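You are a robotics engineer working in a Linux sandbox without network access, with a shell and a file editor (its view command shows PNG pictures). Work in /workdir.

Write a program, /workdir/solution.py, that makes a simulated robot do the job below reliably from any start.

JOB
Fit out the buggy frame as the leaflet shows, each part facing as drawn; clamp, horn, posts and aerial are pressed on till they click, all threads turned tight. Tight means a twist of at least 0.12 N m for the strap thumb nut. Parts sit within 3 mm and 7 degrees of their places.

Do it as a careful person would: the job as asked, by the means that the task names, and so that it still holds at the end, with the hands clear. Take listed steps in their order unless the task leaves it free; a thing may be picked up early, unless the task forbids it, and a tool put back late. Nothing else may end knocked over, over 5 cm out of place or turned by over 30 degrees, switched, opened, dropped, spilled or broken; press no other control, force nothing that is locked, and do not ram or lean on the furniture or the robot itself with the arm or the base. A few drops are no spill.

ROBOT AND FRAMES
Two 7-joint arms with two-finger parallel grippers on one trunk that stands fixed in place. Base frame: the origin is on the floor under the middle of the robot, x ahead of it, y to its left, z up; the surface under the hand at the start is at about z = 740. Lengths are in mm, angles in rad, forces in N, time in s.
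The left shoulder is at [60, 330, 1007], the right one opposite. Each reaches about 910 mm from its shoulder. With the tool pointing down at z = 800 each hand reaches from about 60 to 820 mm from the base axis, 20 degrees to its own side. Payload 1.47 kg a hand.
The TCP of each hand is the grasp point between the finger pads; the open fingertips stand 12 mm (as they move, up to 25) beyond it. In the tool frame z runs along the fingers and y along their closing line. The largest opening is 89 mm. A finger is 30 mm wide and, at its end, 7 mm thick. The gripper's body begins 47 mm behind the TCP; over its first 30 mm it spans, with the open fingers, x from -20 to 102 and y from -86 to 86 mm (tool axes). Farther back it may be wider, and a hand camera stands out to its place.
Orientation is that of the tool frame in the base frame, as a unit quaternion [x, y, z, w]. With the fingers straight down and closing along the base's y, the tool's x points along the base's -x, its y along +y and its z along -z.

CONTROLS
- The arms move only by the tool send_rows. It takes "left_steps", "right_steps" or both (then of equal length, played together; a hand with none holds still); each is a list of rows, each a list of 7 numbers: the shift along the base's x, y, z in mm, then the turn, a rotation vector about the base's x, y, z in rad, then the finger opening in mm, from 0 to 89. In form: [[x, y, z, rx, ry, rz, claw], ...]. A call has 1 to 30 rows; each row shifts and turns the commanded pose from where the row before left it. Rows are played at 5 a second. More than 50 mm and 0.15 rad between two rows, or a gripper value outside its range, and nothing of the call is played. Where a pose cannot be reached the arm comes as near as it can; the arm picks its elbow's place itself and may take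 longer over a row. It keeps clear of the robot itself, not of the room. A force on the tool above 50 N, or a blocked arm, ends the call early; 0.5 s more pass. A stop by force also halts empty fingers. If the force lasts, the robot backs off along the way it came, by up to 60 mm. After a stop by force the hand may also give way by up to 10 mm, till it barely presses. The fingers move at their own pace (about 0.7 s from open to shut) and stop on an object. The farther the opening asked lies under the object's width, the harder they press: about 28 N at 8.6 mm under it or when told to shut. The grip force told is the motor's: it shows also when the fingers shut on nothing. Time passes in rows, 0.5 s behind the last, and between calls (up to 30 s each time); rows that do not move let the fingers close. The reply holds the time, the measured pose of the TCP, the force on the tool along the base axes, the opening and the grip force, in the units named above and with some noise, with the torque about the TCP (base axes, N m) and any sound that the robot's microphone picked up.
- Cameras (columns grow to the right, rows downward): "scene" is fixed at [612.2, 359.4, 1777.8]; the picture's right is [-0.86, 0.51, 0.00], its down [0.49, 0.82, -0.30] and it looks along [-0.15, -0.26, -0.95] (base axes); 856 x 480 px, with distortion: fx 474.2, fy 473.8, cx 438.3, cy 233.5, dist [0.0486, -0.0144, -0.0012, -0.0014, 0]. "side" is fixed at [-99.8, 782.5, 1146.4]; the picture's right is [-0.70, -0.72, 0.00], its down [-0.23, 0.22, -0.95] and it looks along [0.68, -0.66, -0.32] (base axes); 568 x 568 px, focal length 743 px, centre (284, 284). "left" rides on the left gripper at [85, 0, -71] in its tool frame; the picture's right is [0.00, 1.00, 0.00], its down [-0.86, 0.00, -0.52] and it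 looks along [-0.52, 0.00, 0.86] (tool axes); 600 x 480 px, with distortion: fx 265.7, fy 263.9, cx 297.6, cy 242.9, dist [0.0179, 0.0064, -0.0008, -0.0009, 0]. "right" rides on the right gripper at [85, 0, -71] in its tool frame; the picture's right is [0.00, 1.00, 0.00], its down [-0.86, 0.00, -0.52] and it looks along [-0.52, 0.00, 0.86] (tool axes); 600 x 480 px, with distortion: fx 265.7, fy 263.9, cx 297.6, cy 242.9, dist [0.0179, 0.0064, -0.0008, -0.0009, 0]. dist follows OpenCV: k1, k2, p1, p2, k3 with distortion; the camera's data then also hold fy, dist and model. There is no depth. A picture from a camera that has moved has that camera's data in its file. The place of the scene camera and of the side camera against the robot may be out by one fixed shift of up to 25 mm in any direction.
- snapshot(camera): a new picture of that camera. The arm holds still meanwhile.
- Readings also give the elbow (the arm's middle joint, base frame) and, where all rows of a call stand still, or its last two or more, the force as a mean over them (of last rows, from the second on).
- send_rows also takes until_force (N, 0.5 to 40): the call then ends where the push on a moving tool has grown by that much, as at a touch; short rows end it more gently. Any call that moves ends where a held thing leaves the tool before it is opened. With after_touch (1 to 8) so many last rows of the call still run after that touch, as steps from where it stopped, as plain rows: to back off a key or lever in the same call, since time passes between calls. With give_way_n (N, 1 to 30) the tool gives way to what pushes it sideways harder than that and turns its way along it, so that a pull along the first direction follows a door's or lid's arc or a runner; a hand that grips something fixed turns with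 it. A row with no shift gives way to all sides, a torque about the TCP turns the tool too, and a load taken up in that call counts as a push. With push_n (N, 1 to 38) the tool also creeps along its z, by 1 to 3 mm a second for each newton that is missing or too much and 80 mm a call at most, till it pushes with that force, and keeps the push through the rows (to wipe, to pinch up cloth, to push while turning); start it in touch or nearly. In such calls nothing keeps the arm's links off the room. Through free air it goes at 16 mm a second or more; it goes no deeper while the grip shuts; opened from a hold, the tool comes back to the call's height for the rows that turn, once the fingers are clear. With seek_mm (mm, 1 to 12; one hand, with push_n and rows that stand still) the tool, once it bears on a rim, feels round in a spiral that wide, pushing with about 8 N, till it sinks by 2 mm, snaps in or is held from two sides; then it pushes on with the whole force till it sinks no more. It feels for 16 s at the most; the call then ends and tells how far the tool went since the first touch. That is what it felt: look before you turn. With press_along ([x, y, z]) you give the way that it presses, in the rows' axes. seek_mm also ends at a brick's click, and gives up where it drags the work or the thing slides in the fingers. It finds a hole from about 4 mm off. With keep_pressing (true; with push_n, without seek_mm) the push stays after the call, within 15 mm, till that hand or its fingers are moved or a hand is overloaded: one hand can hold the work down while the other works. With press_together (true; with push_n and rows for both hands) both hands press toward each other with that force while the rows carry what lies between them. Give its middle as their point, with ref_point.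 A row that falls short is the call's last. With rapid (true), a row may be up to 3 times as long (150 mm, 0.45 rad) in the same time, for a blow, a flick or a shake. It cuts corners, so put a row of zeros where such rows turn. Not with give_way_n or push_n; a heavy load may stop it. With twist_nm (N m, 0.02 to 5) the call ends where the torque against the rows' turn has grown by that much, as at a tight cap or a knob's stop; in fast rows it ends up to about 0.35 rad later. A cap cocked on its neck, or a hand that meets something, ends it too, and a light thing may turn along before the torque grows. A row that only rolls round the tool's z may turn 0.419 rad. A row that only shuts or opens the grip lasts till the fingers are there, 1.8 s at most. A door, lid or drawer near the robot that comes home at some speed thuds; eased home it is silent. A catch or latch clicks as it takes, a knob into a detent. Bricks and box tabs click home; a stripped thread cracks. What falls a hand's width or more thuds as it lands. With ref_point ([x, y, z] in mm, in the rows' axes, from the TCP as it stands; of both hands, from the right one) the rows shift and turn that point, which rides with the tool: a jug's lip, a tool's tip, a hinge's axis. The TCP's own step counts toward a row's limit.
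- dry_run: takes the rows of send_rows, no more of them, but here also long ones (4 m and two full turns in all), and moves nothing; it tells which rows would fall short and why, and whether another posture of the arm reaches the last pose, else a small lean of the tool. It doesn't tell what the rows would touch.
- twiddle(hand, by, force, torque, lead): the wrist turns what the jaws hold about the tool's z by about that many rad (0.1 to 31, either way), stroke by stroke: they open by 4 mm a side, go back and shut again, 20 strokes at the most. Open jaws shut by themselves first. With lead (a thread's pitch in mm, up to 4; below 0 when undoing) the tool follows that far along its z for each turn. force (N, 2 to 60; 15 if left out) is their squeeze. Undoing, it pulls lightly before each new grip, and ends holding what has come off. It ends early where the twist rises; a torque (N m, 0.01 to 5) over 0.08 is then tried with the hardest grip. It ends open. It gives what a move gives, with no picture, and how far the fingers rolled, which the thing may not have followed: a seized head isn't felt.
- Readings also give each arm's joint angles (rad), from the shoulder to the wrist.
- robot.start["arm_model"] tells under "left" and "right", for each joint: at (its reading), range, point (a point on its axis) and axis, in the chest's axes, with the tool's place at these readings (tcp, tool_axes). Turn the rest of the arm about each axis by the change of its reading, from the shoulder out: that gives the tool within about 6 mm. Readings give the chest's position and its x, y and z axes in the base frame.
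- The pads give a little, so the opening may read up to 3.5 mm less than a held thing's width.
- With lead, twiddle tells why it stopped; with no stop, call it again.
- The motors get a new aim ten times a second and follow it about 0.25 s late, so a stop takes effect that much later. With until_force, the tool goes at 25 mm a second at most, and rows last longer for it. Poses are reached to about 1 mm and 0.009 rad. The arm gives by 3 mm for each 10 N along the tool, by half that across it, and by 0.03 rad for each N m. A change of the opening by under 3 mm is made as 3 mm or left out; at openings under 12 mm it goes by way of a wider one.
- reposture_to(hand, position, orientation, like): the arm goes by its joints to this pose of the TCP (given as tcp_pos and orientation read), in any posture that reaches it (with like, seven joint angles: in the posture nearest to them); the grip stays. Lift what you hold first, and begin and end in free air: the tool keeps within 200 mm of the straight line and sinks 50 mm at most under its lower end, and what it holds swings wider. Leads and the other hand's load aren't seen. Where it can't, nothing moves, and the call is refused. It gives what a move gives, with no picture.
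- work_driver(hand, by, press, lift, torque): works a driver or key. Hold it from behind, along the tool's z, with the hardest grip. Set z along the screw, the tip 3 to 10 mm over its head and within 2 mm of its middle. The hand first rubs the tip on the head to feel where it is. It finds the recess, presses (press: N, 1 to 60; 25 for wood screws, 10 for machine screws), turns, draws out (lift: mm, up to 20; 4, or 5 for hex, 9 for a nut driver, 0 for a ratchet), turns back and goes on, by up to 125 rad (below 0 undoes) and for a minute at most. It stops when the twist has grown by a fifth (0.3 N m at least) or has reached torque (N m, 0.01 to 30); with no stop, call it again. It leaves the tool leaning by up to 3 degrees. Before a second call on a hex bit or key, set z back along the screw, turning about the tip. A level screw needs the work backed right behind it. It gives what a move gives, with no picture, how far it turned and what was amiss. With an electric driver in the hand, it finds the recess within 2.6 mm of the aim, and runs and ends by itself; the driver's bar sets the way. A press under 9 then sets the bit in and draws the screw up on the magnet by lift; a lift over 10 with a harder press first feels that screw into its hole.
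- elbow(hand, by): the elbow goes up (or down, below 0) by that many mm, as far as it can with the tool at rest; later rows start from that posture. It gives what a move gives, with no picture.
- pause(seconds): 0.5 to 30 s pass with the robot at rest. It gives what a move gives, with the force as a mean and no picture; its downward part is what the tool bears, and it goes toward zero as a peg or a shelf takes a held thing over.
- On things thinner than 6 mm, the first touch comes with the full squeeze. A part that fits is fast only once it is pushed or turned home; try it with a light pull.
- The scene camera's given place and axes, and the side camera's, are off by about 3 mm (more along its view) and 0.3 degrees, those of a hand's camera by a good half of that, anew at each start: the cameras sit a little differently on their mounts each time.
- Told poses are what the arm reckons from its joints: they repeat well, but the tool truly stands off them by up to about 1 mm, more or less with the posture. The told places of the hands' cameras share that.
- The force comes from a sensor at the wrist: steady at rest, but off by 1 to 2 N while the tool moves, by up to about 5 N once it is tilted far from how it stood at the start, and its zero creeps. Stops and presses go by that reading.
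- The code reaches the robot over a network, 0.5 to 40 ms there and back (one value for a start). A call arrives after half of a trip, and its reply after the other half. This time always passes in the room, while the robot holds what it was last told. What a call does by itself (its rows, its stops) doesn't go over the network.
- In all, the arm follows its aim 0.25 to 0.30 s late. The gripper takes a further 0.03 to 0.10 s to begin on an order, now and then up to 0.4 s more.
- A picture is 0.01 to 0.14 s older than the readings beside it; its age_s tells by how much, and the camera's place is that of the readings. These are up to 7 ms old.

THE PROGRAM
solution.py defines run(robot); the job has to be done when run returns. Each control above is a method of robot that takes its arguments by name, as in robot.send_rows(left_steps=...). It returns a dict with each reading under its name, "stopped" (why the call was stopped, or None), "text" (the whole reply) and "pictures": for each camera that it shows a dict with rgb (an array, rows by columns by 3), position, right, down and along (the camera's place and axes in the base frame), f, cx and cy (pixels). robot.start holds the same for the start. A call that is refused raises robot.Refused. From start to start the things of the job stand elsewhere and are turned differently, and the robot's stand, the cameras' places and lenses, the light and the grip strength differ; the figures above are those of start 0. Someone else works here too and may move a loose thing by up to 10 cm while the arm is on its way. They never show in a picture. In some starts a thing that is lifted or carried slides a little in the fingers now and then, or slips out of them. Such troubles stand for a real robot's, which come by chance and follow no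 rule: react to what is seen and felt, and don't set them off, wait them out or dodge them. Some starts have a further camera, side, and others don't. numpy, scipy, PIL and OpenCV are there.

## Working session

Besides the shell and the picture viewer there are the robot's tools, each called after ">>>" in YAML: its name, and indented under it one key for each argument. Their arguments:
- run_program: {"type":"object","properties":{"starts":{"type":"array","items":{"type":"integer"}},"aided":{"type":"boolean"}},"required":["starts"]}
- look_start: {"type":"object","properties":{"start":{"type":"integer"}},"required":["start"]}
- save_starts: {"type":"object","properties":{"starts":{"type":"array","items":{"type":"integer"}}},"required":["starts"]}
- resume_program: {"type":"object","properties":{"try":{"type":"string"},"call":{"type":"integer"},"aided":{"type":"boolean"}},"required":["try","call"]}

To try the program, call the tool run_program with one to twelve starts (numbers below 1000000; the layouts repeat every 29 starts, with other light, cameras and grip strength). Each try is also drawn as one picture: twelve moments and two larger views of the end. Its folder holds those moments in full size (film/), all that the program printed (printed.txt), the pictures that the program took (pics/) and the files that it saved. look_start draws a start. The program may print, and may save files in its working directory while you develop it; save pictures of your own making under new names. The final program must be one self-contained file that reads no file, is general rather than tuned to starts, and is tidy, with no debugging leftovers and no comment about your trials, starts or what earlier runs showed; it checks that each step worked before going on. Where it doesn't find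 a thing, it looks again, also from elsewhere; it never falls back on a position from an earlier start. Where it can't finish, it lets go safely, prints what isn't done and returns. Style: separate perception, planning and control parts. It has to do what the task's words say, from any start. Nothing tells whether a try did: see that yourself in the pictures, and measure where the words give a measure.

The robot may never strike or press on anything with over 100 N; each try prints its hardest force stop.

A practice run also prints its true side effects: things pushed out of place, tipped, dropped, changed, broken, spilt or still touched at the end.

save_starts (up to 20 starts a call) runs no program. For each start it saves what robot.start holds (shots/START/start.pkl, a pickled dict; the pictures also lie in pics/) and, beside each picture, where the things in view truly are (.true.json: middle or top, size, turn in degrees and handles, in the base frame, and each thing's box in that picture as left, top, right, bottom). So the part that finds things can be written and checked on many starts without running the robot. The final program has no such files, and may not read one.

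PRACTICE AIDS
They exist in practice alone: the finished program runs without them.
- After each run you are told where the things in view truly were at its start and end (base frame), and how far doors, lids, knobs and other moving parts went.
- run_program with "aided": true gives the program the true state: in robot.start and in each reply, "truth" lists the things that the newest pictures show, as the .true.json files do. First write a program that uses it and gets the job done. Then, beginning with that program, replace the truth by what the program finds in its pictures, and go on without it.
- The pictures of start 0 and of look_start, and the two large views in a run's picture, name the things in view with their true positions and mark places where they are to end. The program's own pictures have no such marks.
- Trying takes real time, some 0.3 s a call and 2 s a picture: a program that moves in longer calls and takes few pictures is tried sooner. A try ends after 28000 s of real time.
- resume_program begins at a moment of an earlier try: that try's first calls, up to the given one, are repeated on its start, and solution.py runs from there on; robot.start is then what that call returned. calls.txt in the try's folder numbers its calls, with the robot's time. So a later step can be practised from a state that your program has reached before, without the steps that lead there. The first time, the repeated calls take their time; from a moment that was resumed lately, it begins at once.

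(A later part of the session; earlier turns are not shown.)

```bash
cd /workdir; ls runs | tail -60 | tr '\n' ' '; echo; for d in runs/04[0-4]*/ runs/03[5-9]*/; do f=$d/log.txt; [ -f $f ] || continue; awk -v d=$d '/^== nut|== nut/{on=1} /== tall stay/{on=0} on && /down|pull|rubs|twiddled|!!/{print d, substr($0,1,150)}' $f; done | head -150
```

```text
036_start172 037_start146 038_start174 038_start175 038_start176 038_start177 038_start178 038_start179 038_start180 038_start181 038_start182 038_start183 039_start181 040_start183 041_start184 041_start185 041_start186 041_start187 041_start188 041_start189 041_start190 041_start191 041_start192 041_start193 042_start194 042_start195 042_start196 042_start197 042_start198 042_start199 042_start200 042_start201 042_start202 042_start203 043_start195 043_start199 043_start200 043_start204 043_start205 043_start206 043_start207 043_start208 043_start209 043_start210 044_start206 045_start206 046_start210 047_start208 048_start211 048_start212 048_start213 048_start214 048_start215 048_start216 048_start217 048_start218 048_start219 048_start220 048_start221 048_start222 
runs/041_start184/ over [-0.2  0.8] down [-0.3  0.2  4.9]
runs/041_start184/ pull True -7.6 [-0.9  0.2  0.1] [-2.  -1.8 -0.4]
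runs/041_start184/ twiddled [-0.9  0.  26.8] fingers rolled: 19.373 / strokes: 7
runs/041_start184/ #92 frame 0.47/259 0.2 1.3 -0.0 | -0.0 -0.0 -0.2; twiddled [-0.7 -0.8 25.8] fingers rolled: 14.818 / strokes: 7 / stopped: the twist at the wrist rose
runs/041_start184/ !! nut: the right hand fell short (call 445)
runs/041_start184/ over [0.1 0.3] down [-0.2  0.1  5.6]
runs/041_start184/ pull True -6.6 [-0.2 -0.1  0. ] [-0.5 -0.8 -0.2]
runs/041_start184/ twiddled [-0.7 -0.6 31.2] fingers rolled: 19.024 / strokes: 7
runs/041_start184/ #100 frame 0.53/358 -0.5 0.3 0.1 | 0.0 -0.0 -0.1; twiddled [ 1.2 -0.7 26. ] fingers rolled: 15.551 / strokes: 7 / stopped: the twist at the wrist rose
runs/041_start185/ over [-0.2 -0.3] down [ 0.2 -0.1  5.6]
runs/041_start185/ pull True -7.4 [-0.8  0.2  0.1] [-0.2 -3.3 -1. ]
runs/041_start185/ twiddled [ 0.7 -0.5 29.3] fingers rolled: 17.279 / strokes: 7
runs/041_start185/ #96 frame 0.43/267 0.5 0.7 0.3 | 0.0 -0.1 0.1; twiddled [-0.5  0.8 24.9] fingers rolled: 15.708 / strokes: 6
runs/041_start185/ #97 frame 0.45/265 -0.3 1.5 0.2 | 0.0 -0.1 -0.2; twiddled [-0.3 -0.  27.4] fingers rolled: 2.304 / strokes: 3 / stopped: the twist at the wrist rose t
runs/041_start185/ over [-0.3 -0.6] down [0.9 0.2 8.3]
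runs/041_start185/ over [0.9 0.1] down [0.7 1.  8.1]
runs/041_start185/ over [-0.8 -0.4] down [-0.7 -0.5  5.8]
runs/041_start185/ pull True -6.4 [-0.7 -0.2  0. ] [-0.9 -0.9 -0.7]
runs/041_start185/ twiddled [-1.7  0.2 29.6] fingers rolled: 19.373 / strokes: 7
runs/041_start185/ #103 frame 0.52/322 -0.2 1.1 0.6 | -0.1 -0.1 -0.1; twiddled [ 0.4 -2.7 25. ] fingers rolled: 13.858 / strokes: 7
runs/041_start185/ #104 frame 0.32/316 -4.5 -2.7 -0.2 | -0.0 0.0 0.4; twiddled [ 0.5 -0.9 27.6] fingers rolled: 1.082 / strokes: 3 / stopped: the twist at the wrist rose
runs/041_start186/ over [-0.   0.3] down [-0.  -0.1  4.8]
runs/041_start186/ pull True -8.1 [-0.6 -1.6  0.1] [ 0.1 -0.1 -0.3]
runs/041_start186/ twiddled [-0.6 -0.7 26.8] fingers rolled: 16.93 / strokes: 6
runs/041_start186/ #125 frame 0.70/248 -0.6 -0.0 0.2 | 0.1 -0.0 -0.1; twiddled [-1.3 -0.7 25.1] fingers rolled: 17.802 / strokes: 8 / stopped: the twist at the wrist ros
runs/041_start186/ over [-0.3 -0.2] down [-0.2  0.   7. ]
runs/041_start186/ over [0.6 0.2] down [0.7 0.5 7.9]
runs/041_start186/ over [-1.1 -0.4] down [-0.7 -0.8  6.8]
runs/041_start186/ over [ 0.2 -0.6] down [ 0.7 -1.3  6.8]
runs/041_start186/ over [-0.5  1.7] down [-0.2  1.7  7.7]
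runs/041_start186/ over [ 0.2 -0.7] down [ 0.  -1.2  6.6]
runs/041_start186/ over [-1.3  0.6] down [-1.1  0.6  7.7]
runs/041_start186/ over [ 2.6 -0.1] down [1.3 0.2 6.1]
runs/041_start186/ pull True -4.0 [-0.3 -0.9  1.7] [-1.8 -2.5 -2.3]
runs/041_start186/ twiddled [ 2.1  0.9 27.3] fingers rolled: 19.548 / strokes: 7
runs/041_start186/ #136 frame 0.69/316 2.2 0.4 0.5 | -0.0 -0.1 -0.6; twiddled [ 0.  -3.8 25.4] fingers rolled: 15.76 / strokes: 8 / stopped: the twist at the wrist rose 
runs/041_start187/ over [-0.   0.1] down [-0.  -0.1  5.1]
runs/041_start187/ pull True -7.1 [-0.4  0.3  0.1] [-1.2  1.3 -0.6]
runs/041_start187/ twiddled [ 0.7  0.6 30.8] fingers rolled: 19.373 / strokes: 7
runs/041_start187/ #94 frame 0.71/380 0.9 0.8 0.5 | 0.1 -0.0 0.1; twiddled [ 0.5  0.1 25.5] fingers rolled: 15.603 / strokes: 8 / stopped: the twist at the wrist rose to
runs/041_start187/ over [-0.1 -0. ] down [ 0.3 -0.   7.7]
runs/041_start187/ over [0.9 0.5] down [1.  0.6 8.2]
runs/041_start187/ over [-1.5  0.2] down [-0.9 -1.3  4.9]
runs/041_start187/ pull True -6.0 [-1.1 -0.5  0.1] [-0.3  0.8 -0.3]
runs/041_start187/ twiddled [-3.4 -0.6 27.8] fingers rolled: 19.373 / strokes: 7
runs/041_start187/ #100 frame 0.64/332 -2.7 0.4 0.1 | -0.0 -0.1 0.6; twiddled [-0.3 -2.2 25.4] fingers rolled: 15.743 / strokes: 8 / stopped: the twist at the wrist rose
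runs/041_start188/ over [ 0.7 -0.4] down [-0.4 -0.3  4.8]
runs/041_start188/ pull True -3.4 [0.3 0.1 0. ] [-1.4 -0.9 -0.8]
runs/041_start188/ twiddled [-1.4 -0.2 26.8] fingers rolled: 18.5 / strokes: 7
runs/041_start188/ #89 frame 0.49/386 -0.9 -1.3 -0.1 | -0.0 -0.0 -0.1; twiddled [-0.9  1.6 25. ] fingers rolled: 16.877 / strokes: 8 / stopped: the twist at the wrist ro
runs/041_start188/ !! nut: the fingers missed the nut (call 452)
runs/041_start188/ over [0.1 0.2] down [0.3 0.2 7.1]
runs/041_start188/ over [-0.1  0. ] down [ 0.8 -0.2  6.7]
runs/041_start188/ over [-1.1 -0.5] rubs 6.3 down [-0.5 -0.7  6.1]
runs/041_start188/ pull True -4.6 [-0.4 -0.9  1.6] [-2.4 -2.6 -2.2]
runs/041_start188/ twiddled [-1.6 -1.6 29. ] fingers rolled: 19.373 / strokes: 7
runs/041_start188/ #100 frame 0.63/404 -0.5 0.1 -0.4 | -0.0 -0.0 0.2; twiddled [-0.4 -1.2 26. ] fingers rolled: 15.76 / strokes: 8 / stopped: the twist at the wrist rose
runs/041_start189/ over [0.4 0.2] down [-0.2  0.6  4.5]
runs/041_start189/ pull True -7.6 [-1.1 -0.1 -0.3] [-2.5 -0.1  0. ]
runs/041_start189/ twiddled [-1.3  1.5 29.1] fingers rolled: 17.104 / strokes: 6
runs/041_start189/ #104 frame 0.48/393 -0.1 0.4 0.1 | 0.0 -0.0 -0.3; twiddled [-1.3  1.9 24.8] fingers rolled: 17.506 / strokes: 8 / stopped: the twist at the wrist rose
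runs/041_start189/ over [ 0.  -0.3] down [ 0.  -0.2  4.8]
runs/041_start189/ pull True -8.5 [-1.3  0.2  0. ] [-1.1 -0.6 -0.2]
runs/041_start189/ twiddled [-2.1  1.2 26.8] fingers rolled: 16.755 / strokes: 6
runs/041_start189/ #110 frame 0.68/238 -0.5 2.7 0.3 | -0.0 -0.0 -0.1; twiddled [-0.7 -2.9 24.5] fingers rolled: 17.785 / strokes: 8 / stopped: the twist at the wrist ros
runs/041_start190/ over [-0.1  0.1] down [-0.2 -0.   4.9]
runs/041_start190/ pull True -7.7 [-0.5 -0.1  0.3] [-1.5 -1.8 -0.2]
runs/041_start190/ twiddled [-1.4 -0.8 27.2] fingers rolled: 16.755 / strokes: 6
runs/041_start190/ #91 frame 0.49/261 -0.6 -0.6 -0.1 | -0.0 -0.0 -0.2; twiddled [-2.9 -0.8 25.4] fingers rolled: 18.117 / strokes: 8 / stopped: the twist at the wrist ro
runs/041_start190/ over [-0.4  0. ] down [-0.3 -0.2  6.2]
runs/041_start190/ pull True -4.6 [-0.2 -0.4  1.9] [-1.7 -2.2 -1.4]
runs/041_start190/ twiddled [-0.9 -1.4 30.9] fingers rolled: 16.406 / strokes: 6
runs/041_start190/ #97 frame 0.63/366 0.3 -0.3 0.4 | -0.1 -0.1 -0.0; twiddled [-0.3 -1.9 26. ] fingers rolled: 18.675 / strokes: 7
runs/041_start190/ #98 frame 0.59/363 1.0 -0.9 -0.3 | 0.0 0.0 -0.1; twiddled [-0.4  0.2 27.3] fingers rolled: 0.175 / strokes: 2 / stopped: the twist at the wrist rose t
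runs/041_start191/ over [0.6 0. ] down [0.1 0.2 5. ]
runs/041_start191/ pull True -7.0 [-0.6  0.1  0.5] [-0.6 -4.7 -0.6]
runs/041_start191/ twiddled [ 0.7 -0.8 30.6] fingers rolled: 16.755 / strokes: 6
runs/041_start191/ #96 frame 0.49/225 1.1 1.0 0.3 | 0.1 -0.0 0.2; twiddled [-0.4 -1.3 25.4] fingers rolled: 17.977 / strokes: 8 / stopped: the twist at the wrist rose to
runs/041_start191/ over [ 0.1 -0.2] down [ 0.5 -0.1  8. ]
runs/041_start191/ over [2.  0.7] down [1.9 0.8 8.5]
runs/041_start191/ over [-1.2 -0.6] down [-1.1 -0.2  8.9]
runs/041_start191/ over [ 1.9 -0.5] down [ 1.  -1.   6.7]
runs/041_start191/ over [-0.3 -1.1] down [ 0.3 -1.   6.9]
runs/041_start191/ over [ 2.2 -0.2] down [ 2.2 -0.3  7.1]
runs/041_start191/ over [ 0.8 -1.7] down [ 0.6 -1.5  4.6]
runs/041_start191/ pull True -7.5 [-0.6 -0.3 -0.2] [-2.2 -2.3 -0.3]
runs/041_start191/ twiddled [-0.4 -1.9 27.4] fingers rolled: 16.406 / strokes: 6
runs/041_start191/ #102 frame 0.55/289 1.0 -1.1 0.2 | -0.0 -0.1 -0.4; twiddled [-0.2 -1.3 26.2] fingers rolled: 15.708 / strokes: 6
runs/041_start191/ #103 frame 0.50/310 -0.2 -3.0 -0.1 | 0.0 -0.0 0.4; twiddled [-0.3 -0.6 27.5] fingers rolled: 3.194 / strokes: 4 / stopped: the twist at the wrist rose
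runs/041_start192/ over [ 0.1 -0.2] down [-0.  -0.   5.4]
runs/041_start192/ pull True -6.1 [-0.7 -0.4  0.2] [-2.8 -2.4 -0.3]
runs/041_start192/ twiddled [-1.  -1.1 28. ] fingers rolled: 16.581 / strokes: 6
runs/041_start192/ #99 frame 0.60/274 0.2 0.3 0.4 | 0.0 -0.0 -0.0; twiddled [-1.  -0.3 25.8] fingers rolled: 18.85 / strokes: 7
runs/041_start192/ #100 frame 0.55/265 -1.0 1.8 0.1 | 0.0 -0.1 -0.4; twiddled [ 0.6  0.4 27.7] fingers rolled: 0.017 / strokes: 2 / stopped: the twist at the wrist rose 
runs/041_start192/ over [-0.2 -0.1] down [-0.  -0.   6.9]
runs/041_start192/ over [1.1 0.9] down [0.9 0.9 7.7]
runs/041_start192/ over [-1.2 -0.8] down [-0.6 -1.   4.7]
runs/041_start192/ pull True -5.2 [-0.9 -0.6  0.2] [-1.9 -1.4 -0.4]
runs/041_start192/ twiddled [-2.8 -1.6 29.3] fingers rolled: 15.882 / strokes: 6
runs/041_start192/ #106 frame 0.55/370 -1.9 -0.4 -0.4 | -0.0 -0.0 0.6; twiddled [ 0.1 -0.4 26.3] fingers rolled: 18.85 / strokes: 7
runs/041_start192/ #107 frame 0.57/401 0.6 -0.2 -0.1 | 0.0 -0.0 -0.1; twiddled [-1.  -0.  27.3] fingers rolled: 0.349 / strokes: 2 / stopped: the twist at the wrist rose
runs/041_start193/ over [0.1 0.2] down [0.  0.4 4.5]
runs/041_start193/ pull True -8.0 [-0.1 -0.1  0.1] [ 1.4 -4.  -0.8]
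runs/041_start193/ twiddled [-1.1 -0.7 26.6] fingers rolled: 19.024 / strokes: 7
runs/041_start193/ #105 frame 0.59/367 -0.4 -0.7 0.1 | 0.0 -0.0 0.1; twiddled [-1.7  0.5 25. ] fingers rolled: 16.179 / strokes: 8 / stopped: the twist at the wrist rose
runs/041_start193/ over [-0.1  0.6] down [-0.6  0.2  4.8]
runs/041_start193/ pull True -4.9 [ 0.  -0.1  0. ] [-0.3  1.5 -0.4]
runs/041_start193/ twiddled [-1.7  1.8 26.5] fingers rolled: 18.5 / strokes: 7
runs/041_start193/ #119 frame 0.58/218 -1.7 2.4 -0.3 | -0.0 -0.0 0.1; twiddled [-1.  -1.1 27.3] fingers rolled: 17.785 / strokes: 8 / stopped: the twist at the wrist ros
runs/043_start195/ over [-0.3  0.1] down [-0.3 -0.2  4.3]
runs/043_start195/ pull True -7.1 [-0.8 -0.5  0.3] [-0.4 -0.4 -0.4]
runs/043_start195/ twiddled [-0.5 -0.9 30.1] fingers rolled: 19.373 / strokes: 7
runs/043_start195/ #106 frame 0.57 0.7 0.2 -0.0 | -0.1 -0.0 0.2; twiddled [ 0.1  0.1 25. ] fingers rolled: 15.708 / strokes: 8 / stopped: the twist at the wrist rose to 
runs/043_start195/ over [-0.3 -0.8] down [ 0.1 -1.   4.6]
runs/043_start195/ pull True -6.6 [-1.  -0.5 -0.1] [-1.  -0.7 -0.3]
runs/043_start195/ twiddled [-2.4 -1.3 25.9] fingers rolled: 19.024 / strokes: 7
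runs/043_start195/ #117 frame 0.53 -0.8 0.2 -0.3 | 0.0 -0.0 0.2; twiddled [ 2.  -2.7 25.6] fingers rolled: 16.144 / strokes: 8 / stopped: the twist at the wrist rose to 
runs/043_start200/ over [0.1 0.2] down [-0.1  0.1  4.4]
runs/043_start200/ pull True -7.5 [-0.4 -0.3  0.2] [-3.3 -3.2 -0.4]
runs/043_start200/ twiddled [-1.2 -0.6 26.4] fingers rolled: 16.057 / strokes: 6
runs/043_start200/ #95 frame 0.60 -1.2 1.0 -0.1 | -0.0 -0.0 -0.4; twiddled [-0.8  0.3 25.5] fingers rolled: 15.533 / strokes: 6
runs/043_start200/ #96 frame 0.53 -0.7 0.3 -0.0 | 0.0 -0.0 -0.3; twiddled [ 0.5 -0.8 27.8] fingers rolled: 3.595 / strokes: 4 / stopped: the twist at the wrist rose to t
runs/043_start200/ over [-0.1  0.1] down [-0.1 -0.1  4.8]
runs/043_start200/ pull True -6.0 [-0.4  0.   0. ] [ 0.3  0.8 -0.3]
runs/043_start200/ twiddled [-0.7  0.7 28.5] fingers rolled: 18.5 / strokes: 7
runs/043_start200/ #104 frame 0.67 -0.3 1.3 0.3 | -0.0 -0.0 -0.0; twiddled [ 0.7 -0.  24.8] fingers rolled: 18.012 / strokes: 8 / stopped: the twist at the wrist rose to
runs/043_start204/ over [0.2 0.4] down [0.4 0.3 4.6]
runs/043_start204/ pull True -8.6 [ 0.5 -0.2  0.1] [-2.4 -1.4 -0.5]
runs/043_start204/ twiddled [ 0.2  0.7 30.2] fingers rolled: 19.373 / strokes: 7
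runs/043_start204/ #81 frame 0.37 1.2 1.3 0.0 | -0.0 -0.0 -0.0; twiddled [-0.3 -0.9 26.7] fingers rolled: 15.743 / strokes: 8 / stopped: the twist at the wrist rose to t
runs/043_start204/ over [-0.5  0.6] down [0.2 0.3 7.3]
runs/043_start204/ over [1.2 0.4] down [1.1 0.3 7.7]
runs/043_start204/ over [-0.9 -0.7] down [-0.6 -0.9  4.3]
runs/043_start204/ pull True -6.2 [-0.8 -0.4  0.2] [-2.2 -1.4 -0.7]
runs/043_start204/ twiddled [-2.9 -1.6 26. ] fingers rolled: 16.057 / strokes: 6
runs/043_start204/ #92 frame 0.56 -1.9 -1.1 -0.4 | -0.0 0.0 0.7; twiddled [-0.6 -0.  25.8] fingers rolled: 14.312 / strokes: 7
runs/043_start204/ #93 frame 0.70 -2.5 -0.7 0.1 | -0.0 0.0 0.5; twiddled [-0.4 -0.3 26.8] fingers rolled: 3.526 / strokes: 3 / stopped: the twist at the wrist rose to th
runs/043_start205/ over [0.  0.6] down [-0.4  0.3  4.9]
runs/043_start205/ pull True -6.5 [-1.6 -1.1  0.2] [-1.8 -0.4 -0.4]
runs/043_start205/ twiddled [-1.3  0.  30.3] fingers rolled: 19.548 / strokes: 7
runs/043_start205/ #103 frame 0.47 -0.1 0.8 0.0 | -0.0 -0.0 -0.3; twiddled [-1.2  0.4 26. ] fingers rolled: 14.835 / strokes: 7 / stopped: the twist at the wrist rose to
runs/043_start205/ over [-0.3  0.5] down [ 0.2 -0.2  7.3]
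runs/043_start205/ over [0.3 0.8] down [0.5 1.1 8.2]
runs/043_start205/ over [-0.7 -0.6] down [-0.4 -0.9  7.2]
runs/043_start205/ over [ 0.9 -0.4] down [ 0.9 -0.3  7.4]
runs/043_start205/ over [0.3 1.3] down [0.8 1.5 8.3]
runs/043_start205/ over [ 0.1 -1.1] down [ 0.1 -1.   5.2]
runs/043_start205/ pull True -6.4 [-0.7 -0.6  0.2] [-0.6 -1.1 -0.8]
runs/043_start205/ twiddled [-0.2 -1.9 30.7] fingers rolled: 16.755 / strokes: 6
runs/043_start205/ #109 frame 0.60 0.6 -0.3 -0.0 | 0.0 -0.0 -0.1; twiddled [-0.2 -1.2 25.7] fingers rolled: 15.638 / strokes: 7
```

```bash
cd /workdir; ls runs/048_start219 | head; cat runs/048_start219/printed.txt | head -40; grep -n "twiddle" runs/048_start219/calls.txt | head; sed -n 1,5p runs/048_start219/calls.txt
```

```text
calls.txt
film
film.png
pics
printed.txt
solution.py
motor: the motor is not where it was
horn: the horn is not home
nut: the nut does not go into its seat
nut: the right hand fell short
nut: the frame is not where it was
nut: the nut is no longer square in the fingers
nut: the nut moved in the fingers
nut: the nut is no longer square in the fingers
nut: the nut is no longer square in the fingers
nut: the nut is no longer square in the fingers
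nut: there is no way to take the nut to its seat
nut: the left hand fell short
nut: the frame is not where it was
nut: the nut moved in the fingers
nut: there is no way to take the nut to its seat
nut: there is no way to take the nut to its seat
nut: there is no way to take the nut to its seat
nut: there is no way to take the nut to its seat
nut: there is no way to take the nut to its seat
Giving up: the nut could not be fitted.
Not done: nut, tall stay, short stay, post, aerial.
643:643 902.2 s twiddle
646:646 978.3 s twiddle
1 1.4 s elbow
2 8.0 s send_rows
3 12.7 s send_rows
4 14.3 s send_rows
5 14.3 s snapshot
```

```bash
cd /workdir; cat dev/hook.py; cat dev/build.sh
```

```text
# ---- dev hook (not part of the final program)
import pickle as _pk, traceback as _tb, time as _time, builtins as _b
np.set_printoptions(suppress=True,linewidth=200)
_looks=[]; _job=[]; _log=open('log.txt','w'); _calls=[0]
def note(*a,end='\n'): _b.print(*a,end=end,file=_log,flush=True)
_np=[0]
def print(*a,**k):
    note('\n!!',*a,f'(call {_calls[0]})'); _np[0]+=1
    if _np[0]<6 or str(a[0]).startswith(('All','Not','Giv')): _b.print(*[str(x)[:110] for x in a],**k)
def note_fit(name,fit,before,near):
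    change=fit.place@inverse(before)
    note(f"{name} {fit.share:.2f}",*(carry(change,near)-near).round(1),"|",*np.degrees(rotvec_of(change[:3,:3])).round(1),end="; ")
def brief(r): return ' / '.join(l for l in r['text'].split('\n') if not l.startswith(('left_','right_','chest','clock','truth','left joints','right joints')))[:500]
_TRUE={'servo':'steering servo','receiver':'receiver','controller':'speed controller','motor':'buggy motor','pack':'drive pack','horn':'servo horn','clamp':'motor clamp','buffer':'front buffer','strap':'pack strap','brace':'buffer brace','nut':'strap thumb nut','tall stay':'tall blue damper stay','short stay':'short red damper stay','post':'body post'}
_truth=[[]]
def true_places(job,thing):
    T=[t for t in _truth[0] if t['name']==_TRUE.get(thing.name)]
    if not T: return ''
    t=min(T,key=lambda t:np.linalg.norm(thing.middle-t['centre']))
    c=carry(thing.place,thing.kind.shape.corners); tilt=np.degrees(np.arccos(np.clip(thing.place[2,2],-1,1)))
    return f"TRUE {(t['centre']-thing.middle).round(1)} tilt {t.get('tilt')}/{tilt:.0f} yaw {t['yaw']}/{np.degrees(yaw_of(thing.place)):.0f}"
class _Counting:
    def __init__(s,robot,start): s._r=robot; s.start=start; s.Refused=robot.Refused
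    def __getattr__(s,name):
        f=getattr(s._r,name)
        def g(**k):
            _calls[0]+=1
            r=f(**k)
            if r.get('truth'): _truth[0]=r['truth']
            if r.get('heard') and r['heard']!='snap': note(f'[call {_calls[0]} heard {r["heard"]}]')
            if r.get('stopped') and not any(w in r['stopped'] for w in ('as much as was asked','it sank and bears','torque asked')): note(f'[call {_calls[0]} {name} stopped: {r["stopped"]}]')
            return r
        return g
def _state(hand):
    sc=_job[0].scene
    return dict(things=[(t.name,t.place.copy(),t.score,t.seated) for t in sc.things] if sc else [],
                held=sc.things.index(hand.thing) if hand.thing else None,hold=None if hand.hold is None else hand.hold.copy())
_look=Hand.look
def _hlook(self):
    cam=copy.copy(self.camera)
    v=_look(self)
    _looks.append(dict(side=self.side,mount=cam.mount,table=cam.table,window=cam.window,opening=self.opening,tool=self.tool,angles=self.angles,before=_state(self),truth=_truth[0]))
    note(f'#{len(_looks)-1}',end=' ')
    return v
Hand.look=_hlook
_play=Hand.play
def _hplay(self,*a,**k):
    if _looks and 'after' not in _looks[-1]: _looks[-1]['after']=_state(_job[0].hands[_looks[-1]['side']])
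    return _play(self,*a,**k)
Hand.play=_hplay
def _scene_dict(sc): return dict({k:v for k,v in sc.__dict__.items() if k not in('things','haunts')},leaflets=[(a.lows[0,1],a.highs[0,1],p) for a,p in sc.leaflets]) if sc else None
def _plain(r): return {k:v for k,v in r.items() if k!='pictures'}
_init=Job.__init__
_saved=_pk.load(open(RESUME,'rb')) if RESUME else None
def _jinit(self,robot):
    _init(self,_Counting(robot,_saved['start'] if _saved else robot.start)); _job.append(self)
Job.__init__=_jinit
def _checkpoint(job,label):
    hands={s:dict(cam=h.camera.__dict__,reply=_plain(h.reply),parked=h.parked,claw=h.claw) for s,h in job.hands.items()}
    _pk.dump(dict(start=_plain(job.robot.start),calls=_calls[0],scene=_scene_dict(job.scene),hands=hands,done=_done,
                  things=[(t.name,t.place,t.score,t.seated) for t in job.scene.things]),open(f'state{label}.pkl','wb'))
    note(f'<<state{label} call {_calls[0]} clock {max(h.reply["clock"] for h in job.hands.values())} real {_time.time()-_t0:.0f} cpu {_time.process_time():.0f}>>')
_done=[]; _t0=_time.time()
_survey=Job.survey
def _hsurvey(self):
    if not _saved:
        _survey(self); note('missing',self.scene.missing()); return _checkpoint(self,'S')
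    _calls[0]=_saved['calls']; _done.extend(_saved['done'])
    self.scene=Scene.__new__(Scene); self.scene.__dict__.update(_saved['scene']); self.scene.haunts=[]; self.scene.leaflets=[(leaflet_shape(a,b),p) for a,b,p in self.scene.leaflets]; self.scene.things=[Thing(*t) for t in _saved['things']]
    for t in self.scene.things: t.place=pose(t.place[:3,3],Rotation.from_matrix(t.place[:3,:3]).as_matrix())
    for s,h in self.hands.items():
        d=_saved['hands'][s]; h.camera.__dict__.update(d['cam']); h.read(d['reply']); h.parked,h.claw=d['parked'],d['claw']
Job.survey=_hsurvey
_fit=Job.fit
def _hfit(self,step):
    i=[k for k,s in enumerate(STEPS) if s is step][0]
    if (i in _done and self.fitted(step)) or (ONLY is not None and i not in ONLY): return
    _fit(self,step); _done.append(i); _checkpoint(self,i)
Job.fit=_hfit
_recheck=Job.recheck
Job.recheck=lambda self,step: _recheck(self,step) if self.fitted(step) else None
_run=run
def run(robot):
    try: _run(robot)
    except Exception: note(_tb.format_exc()); _b.print(_tb.format_exc()[-300:])
    finally:
        if _looks and 'after' not in _looks[-1]: _looks[-1]['after']=_state(_job[0].hands[_looks[-1]['side']])
        _pk.dump((_looks,_scene_dict(_job[0].scene),_plain(_job[0].robot.start)),open('looks.pkl','wb'))
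# build.sh            -> final program (lines marked "# DEV" are left out)
# build.sh dev [RESUME [ONLY]] -> with the hook
cd /workdir
if [ -z "$1" ]; then cat dev/src/*.py | grep -v '# DEV$' > solution.py
else cat dev/src/*.py > solution.py
  R=None; [ -n "$2" ] && [ "$2" != "-" ] && R="'/workdir/runs/$2.pkl'"
  printf '\n\nRESUME=%s\nONLY=%s\n' "$R" "${3:-None}" >> solution.py; cat dev/hook.py >> solution.py; [ -n "$EXTRA" ] && cat dev/$EXTRA >> solution.py
fi
python3 -c "import ast;ast.parse(open('/workdir/solution.py').read())"; wc -l solution.py
```

```bash
cd /workdir; grep -h -B1 "studied \(True\|False\)" runs/04*/log.txt runs/03[5-9]*/log.txt | grep -o "hunted [a-z ]* \[[^]]*\] [0-9.]*\|studied \(True\|False\).*" | paste - - | cut -c1-170 | head -70; grep -h "seated" runs/04[1-7]*/log.txt | grep -o "seated [^;]*; TRUE.*tilt [^ ]*" | awk '{print}' | wc -l
```

```text
hunted aerial [ 634. -280.  753.] 0.71	studied True 0.79 
hunted motor [418. 195. 758.] 0.51	studied True 0.56 TRUE [-0.4 -0.3 -0.7] tilt 8/90 yaw -150.0/35
hunted controller [660. 179. 751.] 0.63	studied True 0.65 TRUE [-0.9  0.5 -0.2] tilt 180/178 yaw 39.0/-52
hunted nut [ 358. -401.  746.] 0.86	studied True 0.86 TRUE [-0.4 -0.2  0.2] tilt 0/0 yaw 74.0/-0
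hunted short stay [ 651. -185.  742.] 0.77	studied True 0.88 TRUE [-0.5 -1.3  0.3] tilt 105/107 yaw 169.0/-11
hunted controller [384. 281. 751.] 0.61	studied True 0.52 TRUE [ 1.1 -0.7 -0.4] tilt 0/0 yaw 125.0/124
hunted controller [385. 283. 751.] 0.58	studied True 0.62 TRUE [ 1.7 -1.  -0.4] tilt 0/0 yaw 125.0/125
hunted controller [504. 106. 751.] 0.81	studied True 0.61 TRUE [ 0.2 -0.1 -0.4] tilt 0/0 yaw -122.0/57
hunted clamp [422. 154. 763.] 0.61	studied True 0.53 TRUE [-0.3  0.1  0.4] tilt 0/0 yaw -120.0/60
hunted motor [525.  27. 762.] 0.47	studied True 0.72 TRUE [ 0.3 -0.4 -0.3] tilt 16/78 yaw -89.0/92
hunted clamp [ 417. -468.  770.] 0.45	studied True 0.44 TRUE [ 184.3  984.6 -744. ] tilt 90/91 yaw 128.0/90
hunted clamp [ 526. -470.  748.] 0.44	studied False 0.44 TRUE [  94.1  992.1 -739.8] tilt 90/90 yaw 128.0/-90
hunted clamp [ 508. -455.  748.] 0.36	studied False 0.36 TRUE [ 112.1  977.5 -739.8] tilt 90/90 yaw 128.0/-96
hunted clamp [ 524. -469.  748.] 0.4	studied False 0.4 TRUE [  95.8  990.5 -739.8] tilt 90/90 yaw 128.0/-90
hunted clamp [ 532. -468.  770.] 0.45	studied False 0.45 TRUE [  88.   990.4 -761.8] tilt 90/90 yaw 128.0/175
hunted clamp [ 483. -460.  748.] 0.42	studied False 0.42 TRUE [ 137.3  982.3 -739.8] tilt 90/90 yaw 128.0/89
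hunted clamp [ 437. -468.  748.] 0.44	studied False 0.44 TRUE [ 183.4  990.1 -739.8] tilt 90/90 yaw 128.0/-90
hunted clamp [ 531. -472.  770.] 0.41	studied False 0.41 TRUE [  88.6  993.8 -761.8] tilt 90/90 yaw 128.0/176
hunted clamp [ 436. -460.  748.] 0.39	studied False 0.39 TRUE [ 184.1  982.5 -739.8] tilt 90/90 yaw 128.0/90
hunted clamp [ 522. -468.  748.] 0.42	studied False 0.42 TRUE [  97.6  990.1 -739.8] tilt 90/90 yaw 128.0/-94
hunted clamp [ 401. -474.  763.] 0.38	studied False 0.38 TRUE [ 218.7  996.4 -754.7] tilt 90/0 yaw 128.0/175
hunted clamp [ 523. -468.  748.] 0.41	studied False 0.41 TRUE [  96.8  990.  -739.8] tilt 90/90 yaw 128.0/-92
hunted clamp [ 529. -469.  748.] 0.45	studied False 0.45 TRUE [  90.6  990.9 -739.8] tilt 90/90 yaw 128.0/-92
hunted clamp [ 437. -460.  748.] 0.46	studied False 0.46 TRUE [ 183.4  982.1 -739.8] tilt 90/90 yaw 128.0/90
hunted clamp [ 532. -472.  770.] 0.38	studied False 0.38 TRUE [  88.   993.8 -761.8] tilt 90/90 yaw 128.0/175
hunted clamp [ 511. -471.  770.] 0.39	studied False 0.39 TRUE [ 109.   993.5 -761.8] tilt 90/90 yaw 128.0/-28
hunted clamp [ 484. -448.  763.] 0.41	studied False 0.41 TRUE [ 136.3  969.7 -754.6] tilt 90/0 yaw 128.0/17
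hunted clamp [ 437. -460.  748.] 0.46	studied False 0.46 TRUE [ 183.   982.3 -739.8] tilt 90/90 yaw 128.0/90
hunted clamp [ 531. -472.  770.] 0.43	studied False 0.43 TRUE [  88.7  994.1 -761.8] tilt 90/90 yaw 128.0/175
hunted clamp [ 436. -461.  748.] 0.4	studied False 0.4 TRUE [ 184.2  982.5 -739.8] tilt 90/90 yaw 128.0/90
hunted clamp [ 523. -468.  748.] 0.4	studied False 0.4 TRUE [  97.3  990.2 -739.8] tilt 90/90 yaw 128.0/-93
hunted clamp [ 401. -474.  763.] 0.39	studied False 0.39 TRUE [ 218.6  996.2 -754.7] tilt 90/0 yaw 128.0/176
hunted clamp [ 532. -471.  770.] 0.45	studied False 0.45 TRUE [  88.1  993.4 -761.8] tilt 90/90 yaw 128.0/175
hunted clamp [ 437. -468.  748.] 0.47	studied False 0.47 TRUE [ 182.6  989.6 -739.8] tilt 90/90 yaw 128.0/-90
hunted clamp [ 523. -468.  748.] 0.45	studied False 0.45 TRUE [  96.6  990.  -739.8] tilt 90/90 yaw 128.0/-93
hunted clamp [ 402. -474.  763.] 0.38	studied False 0.38 TRUE [ 218.2  996.3 -754.7] tilt 90/0 yaw 128.0/173
hunted clamp [ 523. -469.  748.] 0.44	studied False 0.44 TRUE [  97.   990.6 -739.8] tilt 90/90 yaw 128.0/-93
hunted clamp [ 530. -469.  748.] 0.42	studied False 0.42 TRUE [  89.6  991.4 -739.9] tilt 90/90 yaw 128.0/-92
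hunted clamp [ 436. -461.  748.] 0.42	studied False 0.42 TRUE [ 183.7  983.  -739.8] tilt 90/90 yaw 128.0/90
hunted clamp [ 532. -468.  770.] 0.44	studied False 0.44 TRUE [  88.2  990.1 -761.8] tilt 90/90 yaw 128.0/175
hunted clamp [ 436. -460.  748.] 0.39	studied False 0.39 TRUE [ 183.9  982.5 -739.8] tilt 90/90 yaw 128.0/90
hunted clamp [ 523. -469.  748.] 0.39	studied False 0.39 TRUE [  96.8  990.8 -739.8] tilt 90/90 yaw 128.0/-91
studied False 0.38 TRUE [ 223.2  992.7 -761.8] tilt 90/90 yaw 128.0/-13	hunted clamp [ 526. -470.  748.] 0.41
studied False 0.41 TRUE [  93.9  991.6 -739.8] tilt 90/90 yaw 128.0/-93	hunted clamp [ 526. -461.  748.] 0.4
studied False 0.4 TRUE [  94.1  982.8 -739.8] tilt 90/90 yaw 128.0/90	hunted clamp [ 418. -468.  770.] 0.44
studied False 0.44 TRUE [ 202.2  990.2 -761.8] tilt 90/90 yaw 128.0/-177	hunted clamp [ 460. -451.  770.] 0.41
studied False 0.41 TRUE [ 159.8  972.7 -761.8] tilt 90/90 yaw 128.0/-168	hunted clamp [ 545. -470.  770.] 0.36
studied False 0.36 TRUE [  75.1  992.  -761.8] tilt 90/90 yaw 128.0/9	hunted clamp [ 521. -469.  748.] 0.36
studied False 0.36 TRUE [  98.8  990.6 -739.8] tilt 90/90 yaw 128.0/-90	hunted clamp [ 490. -472.  770.] 0.46
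studied False 0.46 TRUE [ 130.2  994.1 -761.8] tilt 90/90 yaw 128.0/-3	hunted clamp [ 436. -461.  748.] 0.4
studied False 0.4 TRUE [ 184.4  982.5 -739.8] tilt 90/90 yaw 128.0/90	hunted clamp [ 532. -472.  770.] 0.41
studied False 0.41 TRUE [  88.3  993.7 -761.8] tilt 90/90 yaw 128.0/175	hunted clamp [ 436. -461.  748.] 0.4
studied False 0.4 TRUE [ 183.6  982.9 -739.8] tilt 90/90 yaw 128.0/90	hunted clamp [ 519. -477.  748.] 0.36
studied False 0.36 TRUE [ 101.   998.9 -739.8] tilt 90/90 yaw 128.0/92	hunted clamp [ 489. -476.  770.] 0.39
studied False 0.39 TRUE [ 130.6  998.1 -761.8] tilt 90/90 yaw 128.0/-2	hunted clamp [ 438. -468.  748.] 0.44
studied False 0.44 TRUE [ 181.6  989.5 -739.8] tilt 90/90 yaw 128.0/-90	hunted clamp [ 532. -468.  770.] 0.42
studied False 0.42 TRUE [  88.2  990.2 -761.8] tilt 90/90 yaw 128.0/175	hunted clamp [ 513. -470.  770.] 0.4
studied False 0.4 TRUE [ 106.5  991.6 -761.8] tilt 90/90 yaw 128.0/-31	hunted clamp [ 417. -467.  770.] 0.45
studied False 0.45 TRUE [ 203.1  989.4 -761.8] tilt 90/90 yaw 128.0/-178	hunted clamp [ 460. -451.  770.] 0.39
studied False 0.39 TRUE [ 160.2  973.2 -761.8] tilt 90/90 yaw 128.0/-164	hunted clamp [ 546. -470.  770.] 0.38
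studied False 0.38 TRUE [  74.3  992.  -761.8] tilt 90/90 yaw 128.0/6	hunted clamp [ 531. -471.  770.] 0.42
studied False 0.42 TRUE [  88.8  993.3 -761.8] tilt 90/90 yaw 128.0/175	hunted clamp [ 436. -461.  748.] 0.4
studied False 0.4 TRUE [ 184.3  982.7 -739.8] tilt 90/90 yaw 128.0/90	hunted clamp [ 524. -470.  748.] 0.4
studied False 0.4 TRUE [  96.4  991.5 -739.8] tilt 90/90 yaw 128.0/-91	hunted clamp [ 402. -474.  763.] 0.37
studied False 0.37 TRUE [ 218.2  996.5 -754.7] tilt 90/0 yaw 128.0/175	hunted clamp [ 531. -472.  770.] 0.41
studied False 0.41 TRUE [  88.7  993.5 -761.8] tilt 90/90 yaw 128.0/175	hunted clamp [ 436. -461.  748.] 0.4
studied False 0.4 TRUE [ 184.3  982.9 -739.8] tilt 90/90 yaw 128.0/90	hunted clamp [ 523. -469.  748.] 0.45
studied False 0.45 TRUE [  96.9  990.5 -739.8] tilt 90/90 yaw 128.0/-93	hunted clamp [ 402. -474.  763.] 0.38
studied False 0.38 TRUE [ 217.6  996.1 -754.7] tilt 90/0 yaw 128.0/172	hunted clamp [ 531. -472.  770.] 0.41
studied False 0.41 TRUE [  88.7  993.7 -761.8] tilt 90/90 yaw 128.0/-4	hunted clamp [ 529. -461.  748.] 0.4
314
```

```bash
cd /workdir; cat dev/offl.py; cat dev/t_217d.py; cat dev/t_flip2.py; cat dev/t_look.py
```

```text
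"""views from a final run's pictures"""
from lib import *
def pics(run): return sorted(glob.glob(f'/workdir/runs/{run}/pics/*.png'),key=lambda p:int(os.path.basename(p).split('_')[0]))
def tool_of(p):
    cam=pose(p['position'],Rotation.from_matrix(np.array([p['right'],p['down'],p['along']]).T).as_matrix())
    return cam@inverse(TOLD)
TOLD=pose((85, 0, -70.7), turn(-0.5433 * Y) @ turn(np.pi / 2 * Z))
class Run:
    def __init__(s,run):
        s.P=[p for p in pics(run) if not os.path.basename(p).startswith('000')]; s.cams={'left':Camera(),'right':Camera()}; s.survey=[]
        for side in s.cams:
            own=[s.view(int(os.path.basename(p).split('_')[0])) for p in s.P[:12] if side in p]
            s.cams[side].calibrate(own); s.survey+=own
    def view(s,n,opening=88.8):
        path=next(p for p in s.P if int(os.path.basename(p).split('_')[0])==n); p=loadpic(path)
        return View(p,s.cams['left' if 'left' in path else 'right'],tool_of(p),opening)
from offl import *
R=Run('048_start217'); sc=Scene(R.survey,740.); sc.find(['frame'],R.survey,sc.top,0.45); f=sc.named('frame')[0]
for st in STEPS: sc.things.append(Thing(st.name,f.place@st.seat,1,True))
P0=f.place.copy(); sc.move_frame(P0@flat_pose(-8,-2.5,0,np.radians(-0.9))); stay=sc.named('tall stay')[0]; seat=sc.seat(STEPS[12])
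for n in (713,716,720,724,738,741,744,747):
    V=R.view(n); pt=V.eye+170*V.tool[:3,:3]@unit((-0.35,0,1)); print(n,(carry(inverse(seat),pt)-stay.kind.shape.middle).round(1))
for group in ([713],[713,716],[720,724],[727],[738],[738,741],[744,747]):
    V=[R.view(n) for n in group]
    stay.place=seat; ok=sc.refit(stay,V); off,lean,tw=stay.misfit(seat)
    print(group,ok,round(stay.score,2),(inverse(seat)@stay.place)[:3,2:].T.round(2).tolist(),round(off,1),round(np.degrees(lean),1),round(np.degrees(tw),1))
from lib import *
import re
for d in sorted(glob.glob('/workdir/runs/03[36]_*')+glob.glob('/workdir/runs/03[12]_*')):
    if not os.path.exists(d+'/looks.pkl'): continue
    L=open(d+'/log.txt').read().split('\n'); ns=[]
    for a,b in zip(L,L[1:]):
        m=re.search(r'#(\d+) [^#]*lying',a)
        if m and b.startswith('== nut'): ns.append(int(m.group(1)))
    if not ns: continue
    r=Run(os.path.basename(d)); res=[]
    for n in ns:
        views=[r.view(n)]; sc,_=r.scene(n,'after')
        th=min(sc.named('nut'),key=lambda t:np.linalg.norm(t.middle-views[-1].tool[:3,3])); others=sc.bodies(th); shape=th.kind.shape
        if th.place[2,2]<0.9: continue
        T=[t for t in r.looks[n]['truth'] if t['name']==TRUE['nut']]; t=min(T,key=lambda t:np.linalg.norm(th.middle-t['centre']))
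        a=judged(th,views,others,LYING,True); b=judged(Thing('nut',turned(a.place,np.pi*X,a.middle)),views,others,LYING,True)
        res.append((t['tilt'],round(3*(b.score/0.85-a.score)+preference(views,[b.body],[a.body],others),2)))
    print(os.path.basename(d),res,flush=True)
"""t_look.py RUN look step [name]: plans offline from the scene at a look"""
from t_plan import *
def setup(run,n,when='before'):
    r=Run(run); sc,held=r.scene(n,when); R=type('R',(),{'start':r.start}); hands={h:Hand(R,h) for h in ('left','right')}
    for l in r.looks[:n+1]: hands[l['side']].tool,hands[l['side']].angles=l['tool'],l['angles']
    return r,sc,hands
def loose(sc,step): return min([t for t in sc.named(step.name) if not t.seated],key=lambda t:np.linalg.norm(t.middle-sc.seat(step)[:3,3]))
if __name__=='__main__':
    r,sc,hands=setup(sys.argv[1],int(sys.argv[2])); step=STEPS[int(sys.argv[3])]; th=loose(sc,step); print(th.middle.round(),th.place[2,:3].round(2))
    for g in ('square','skew','cramped'):
        t0=time.time(); l=Planner(hands,sc,th,step,grips=g).plan(); print(g,l and desc(l),l and l.target[:3,3].round(),l and l.target[2,:3].round(2),round(time.time()-t0,1))
```

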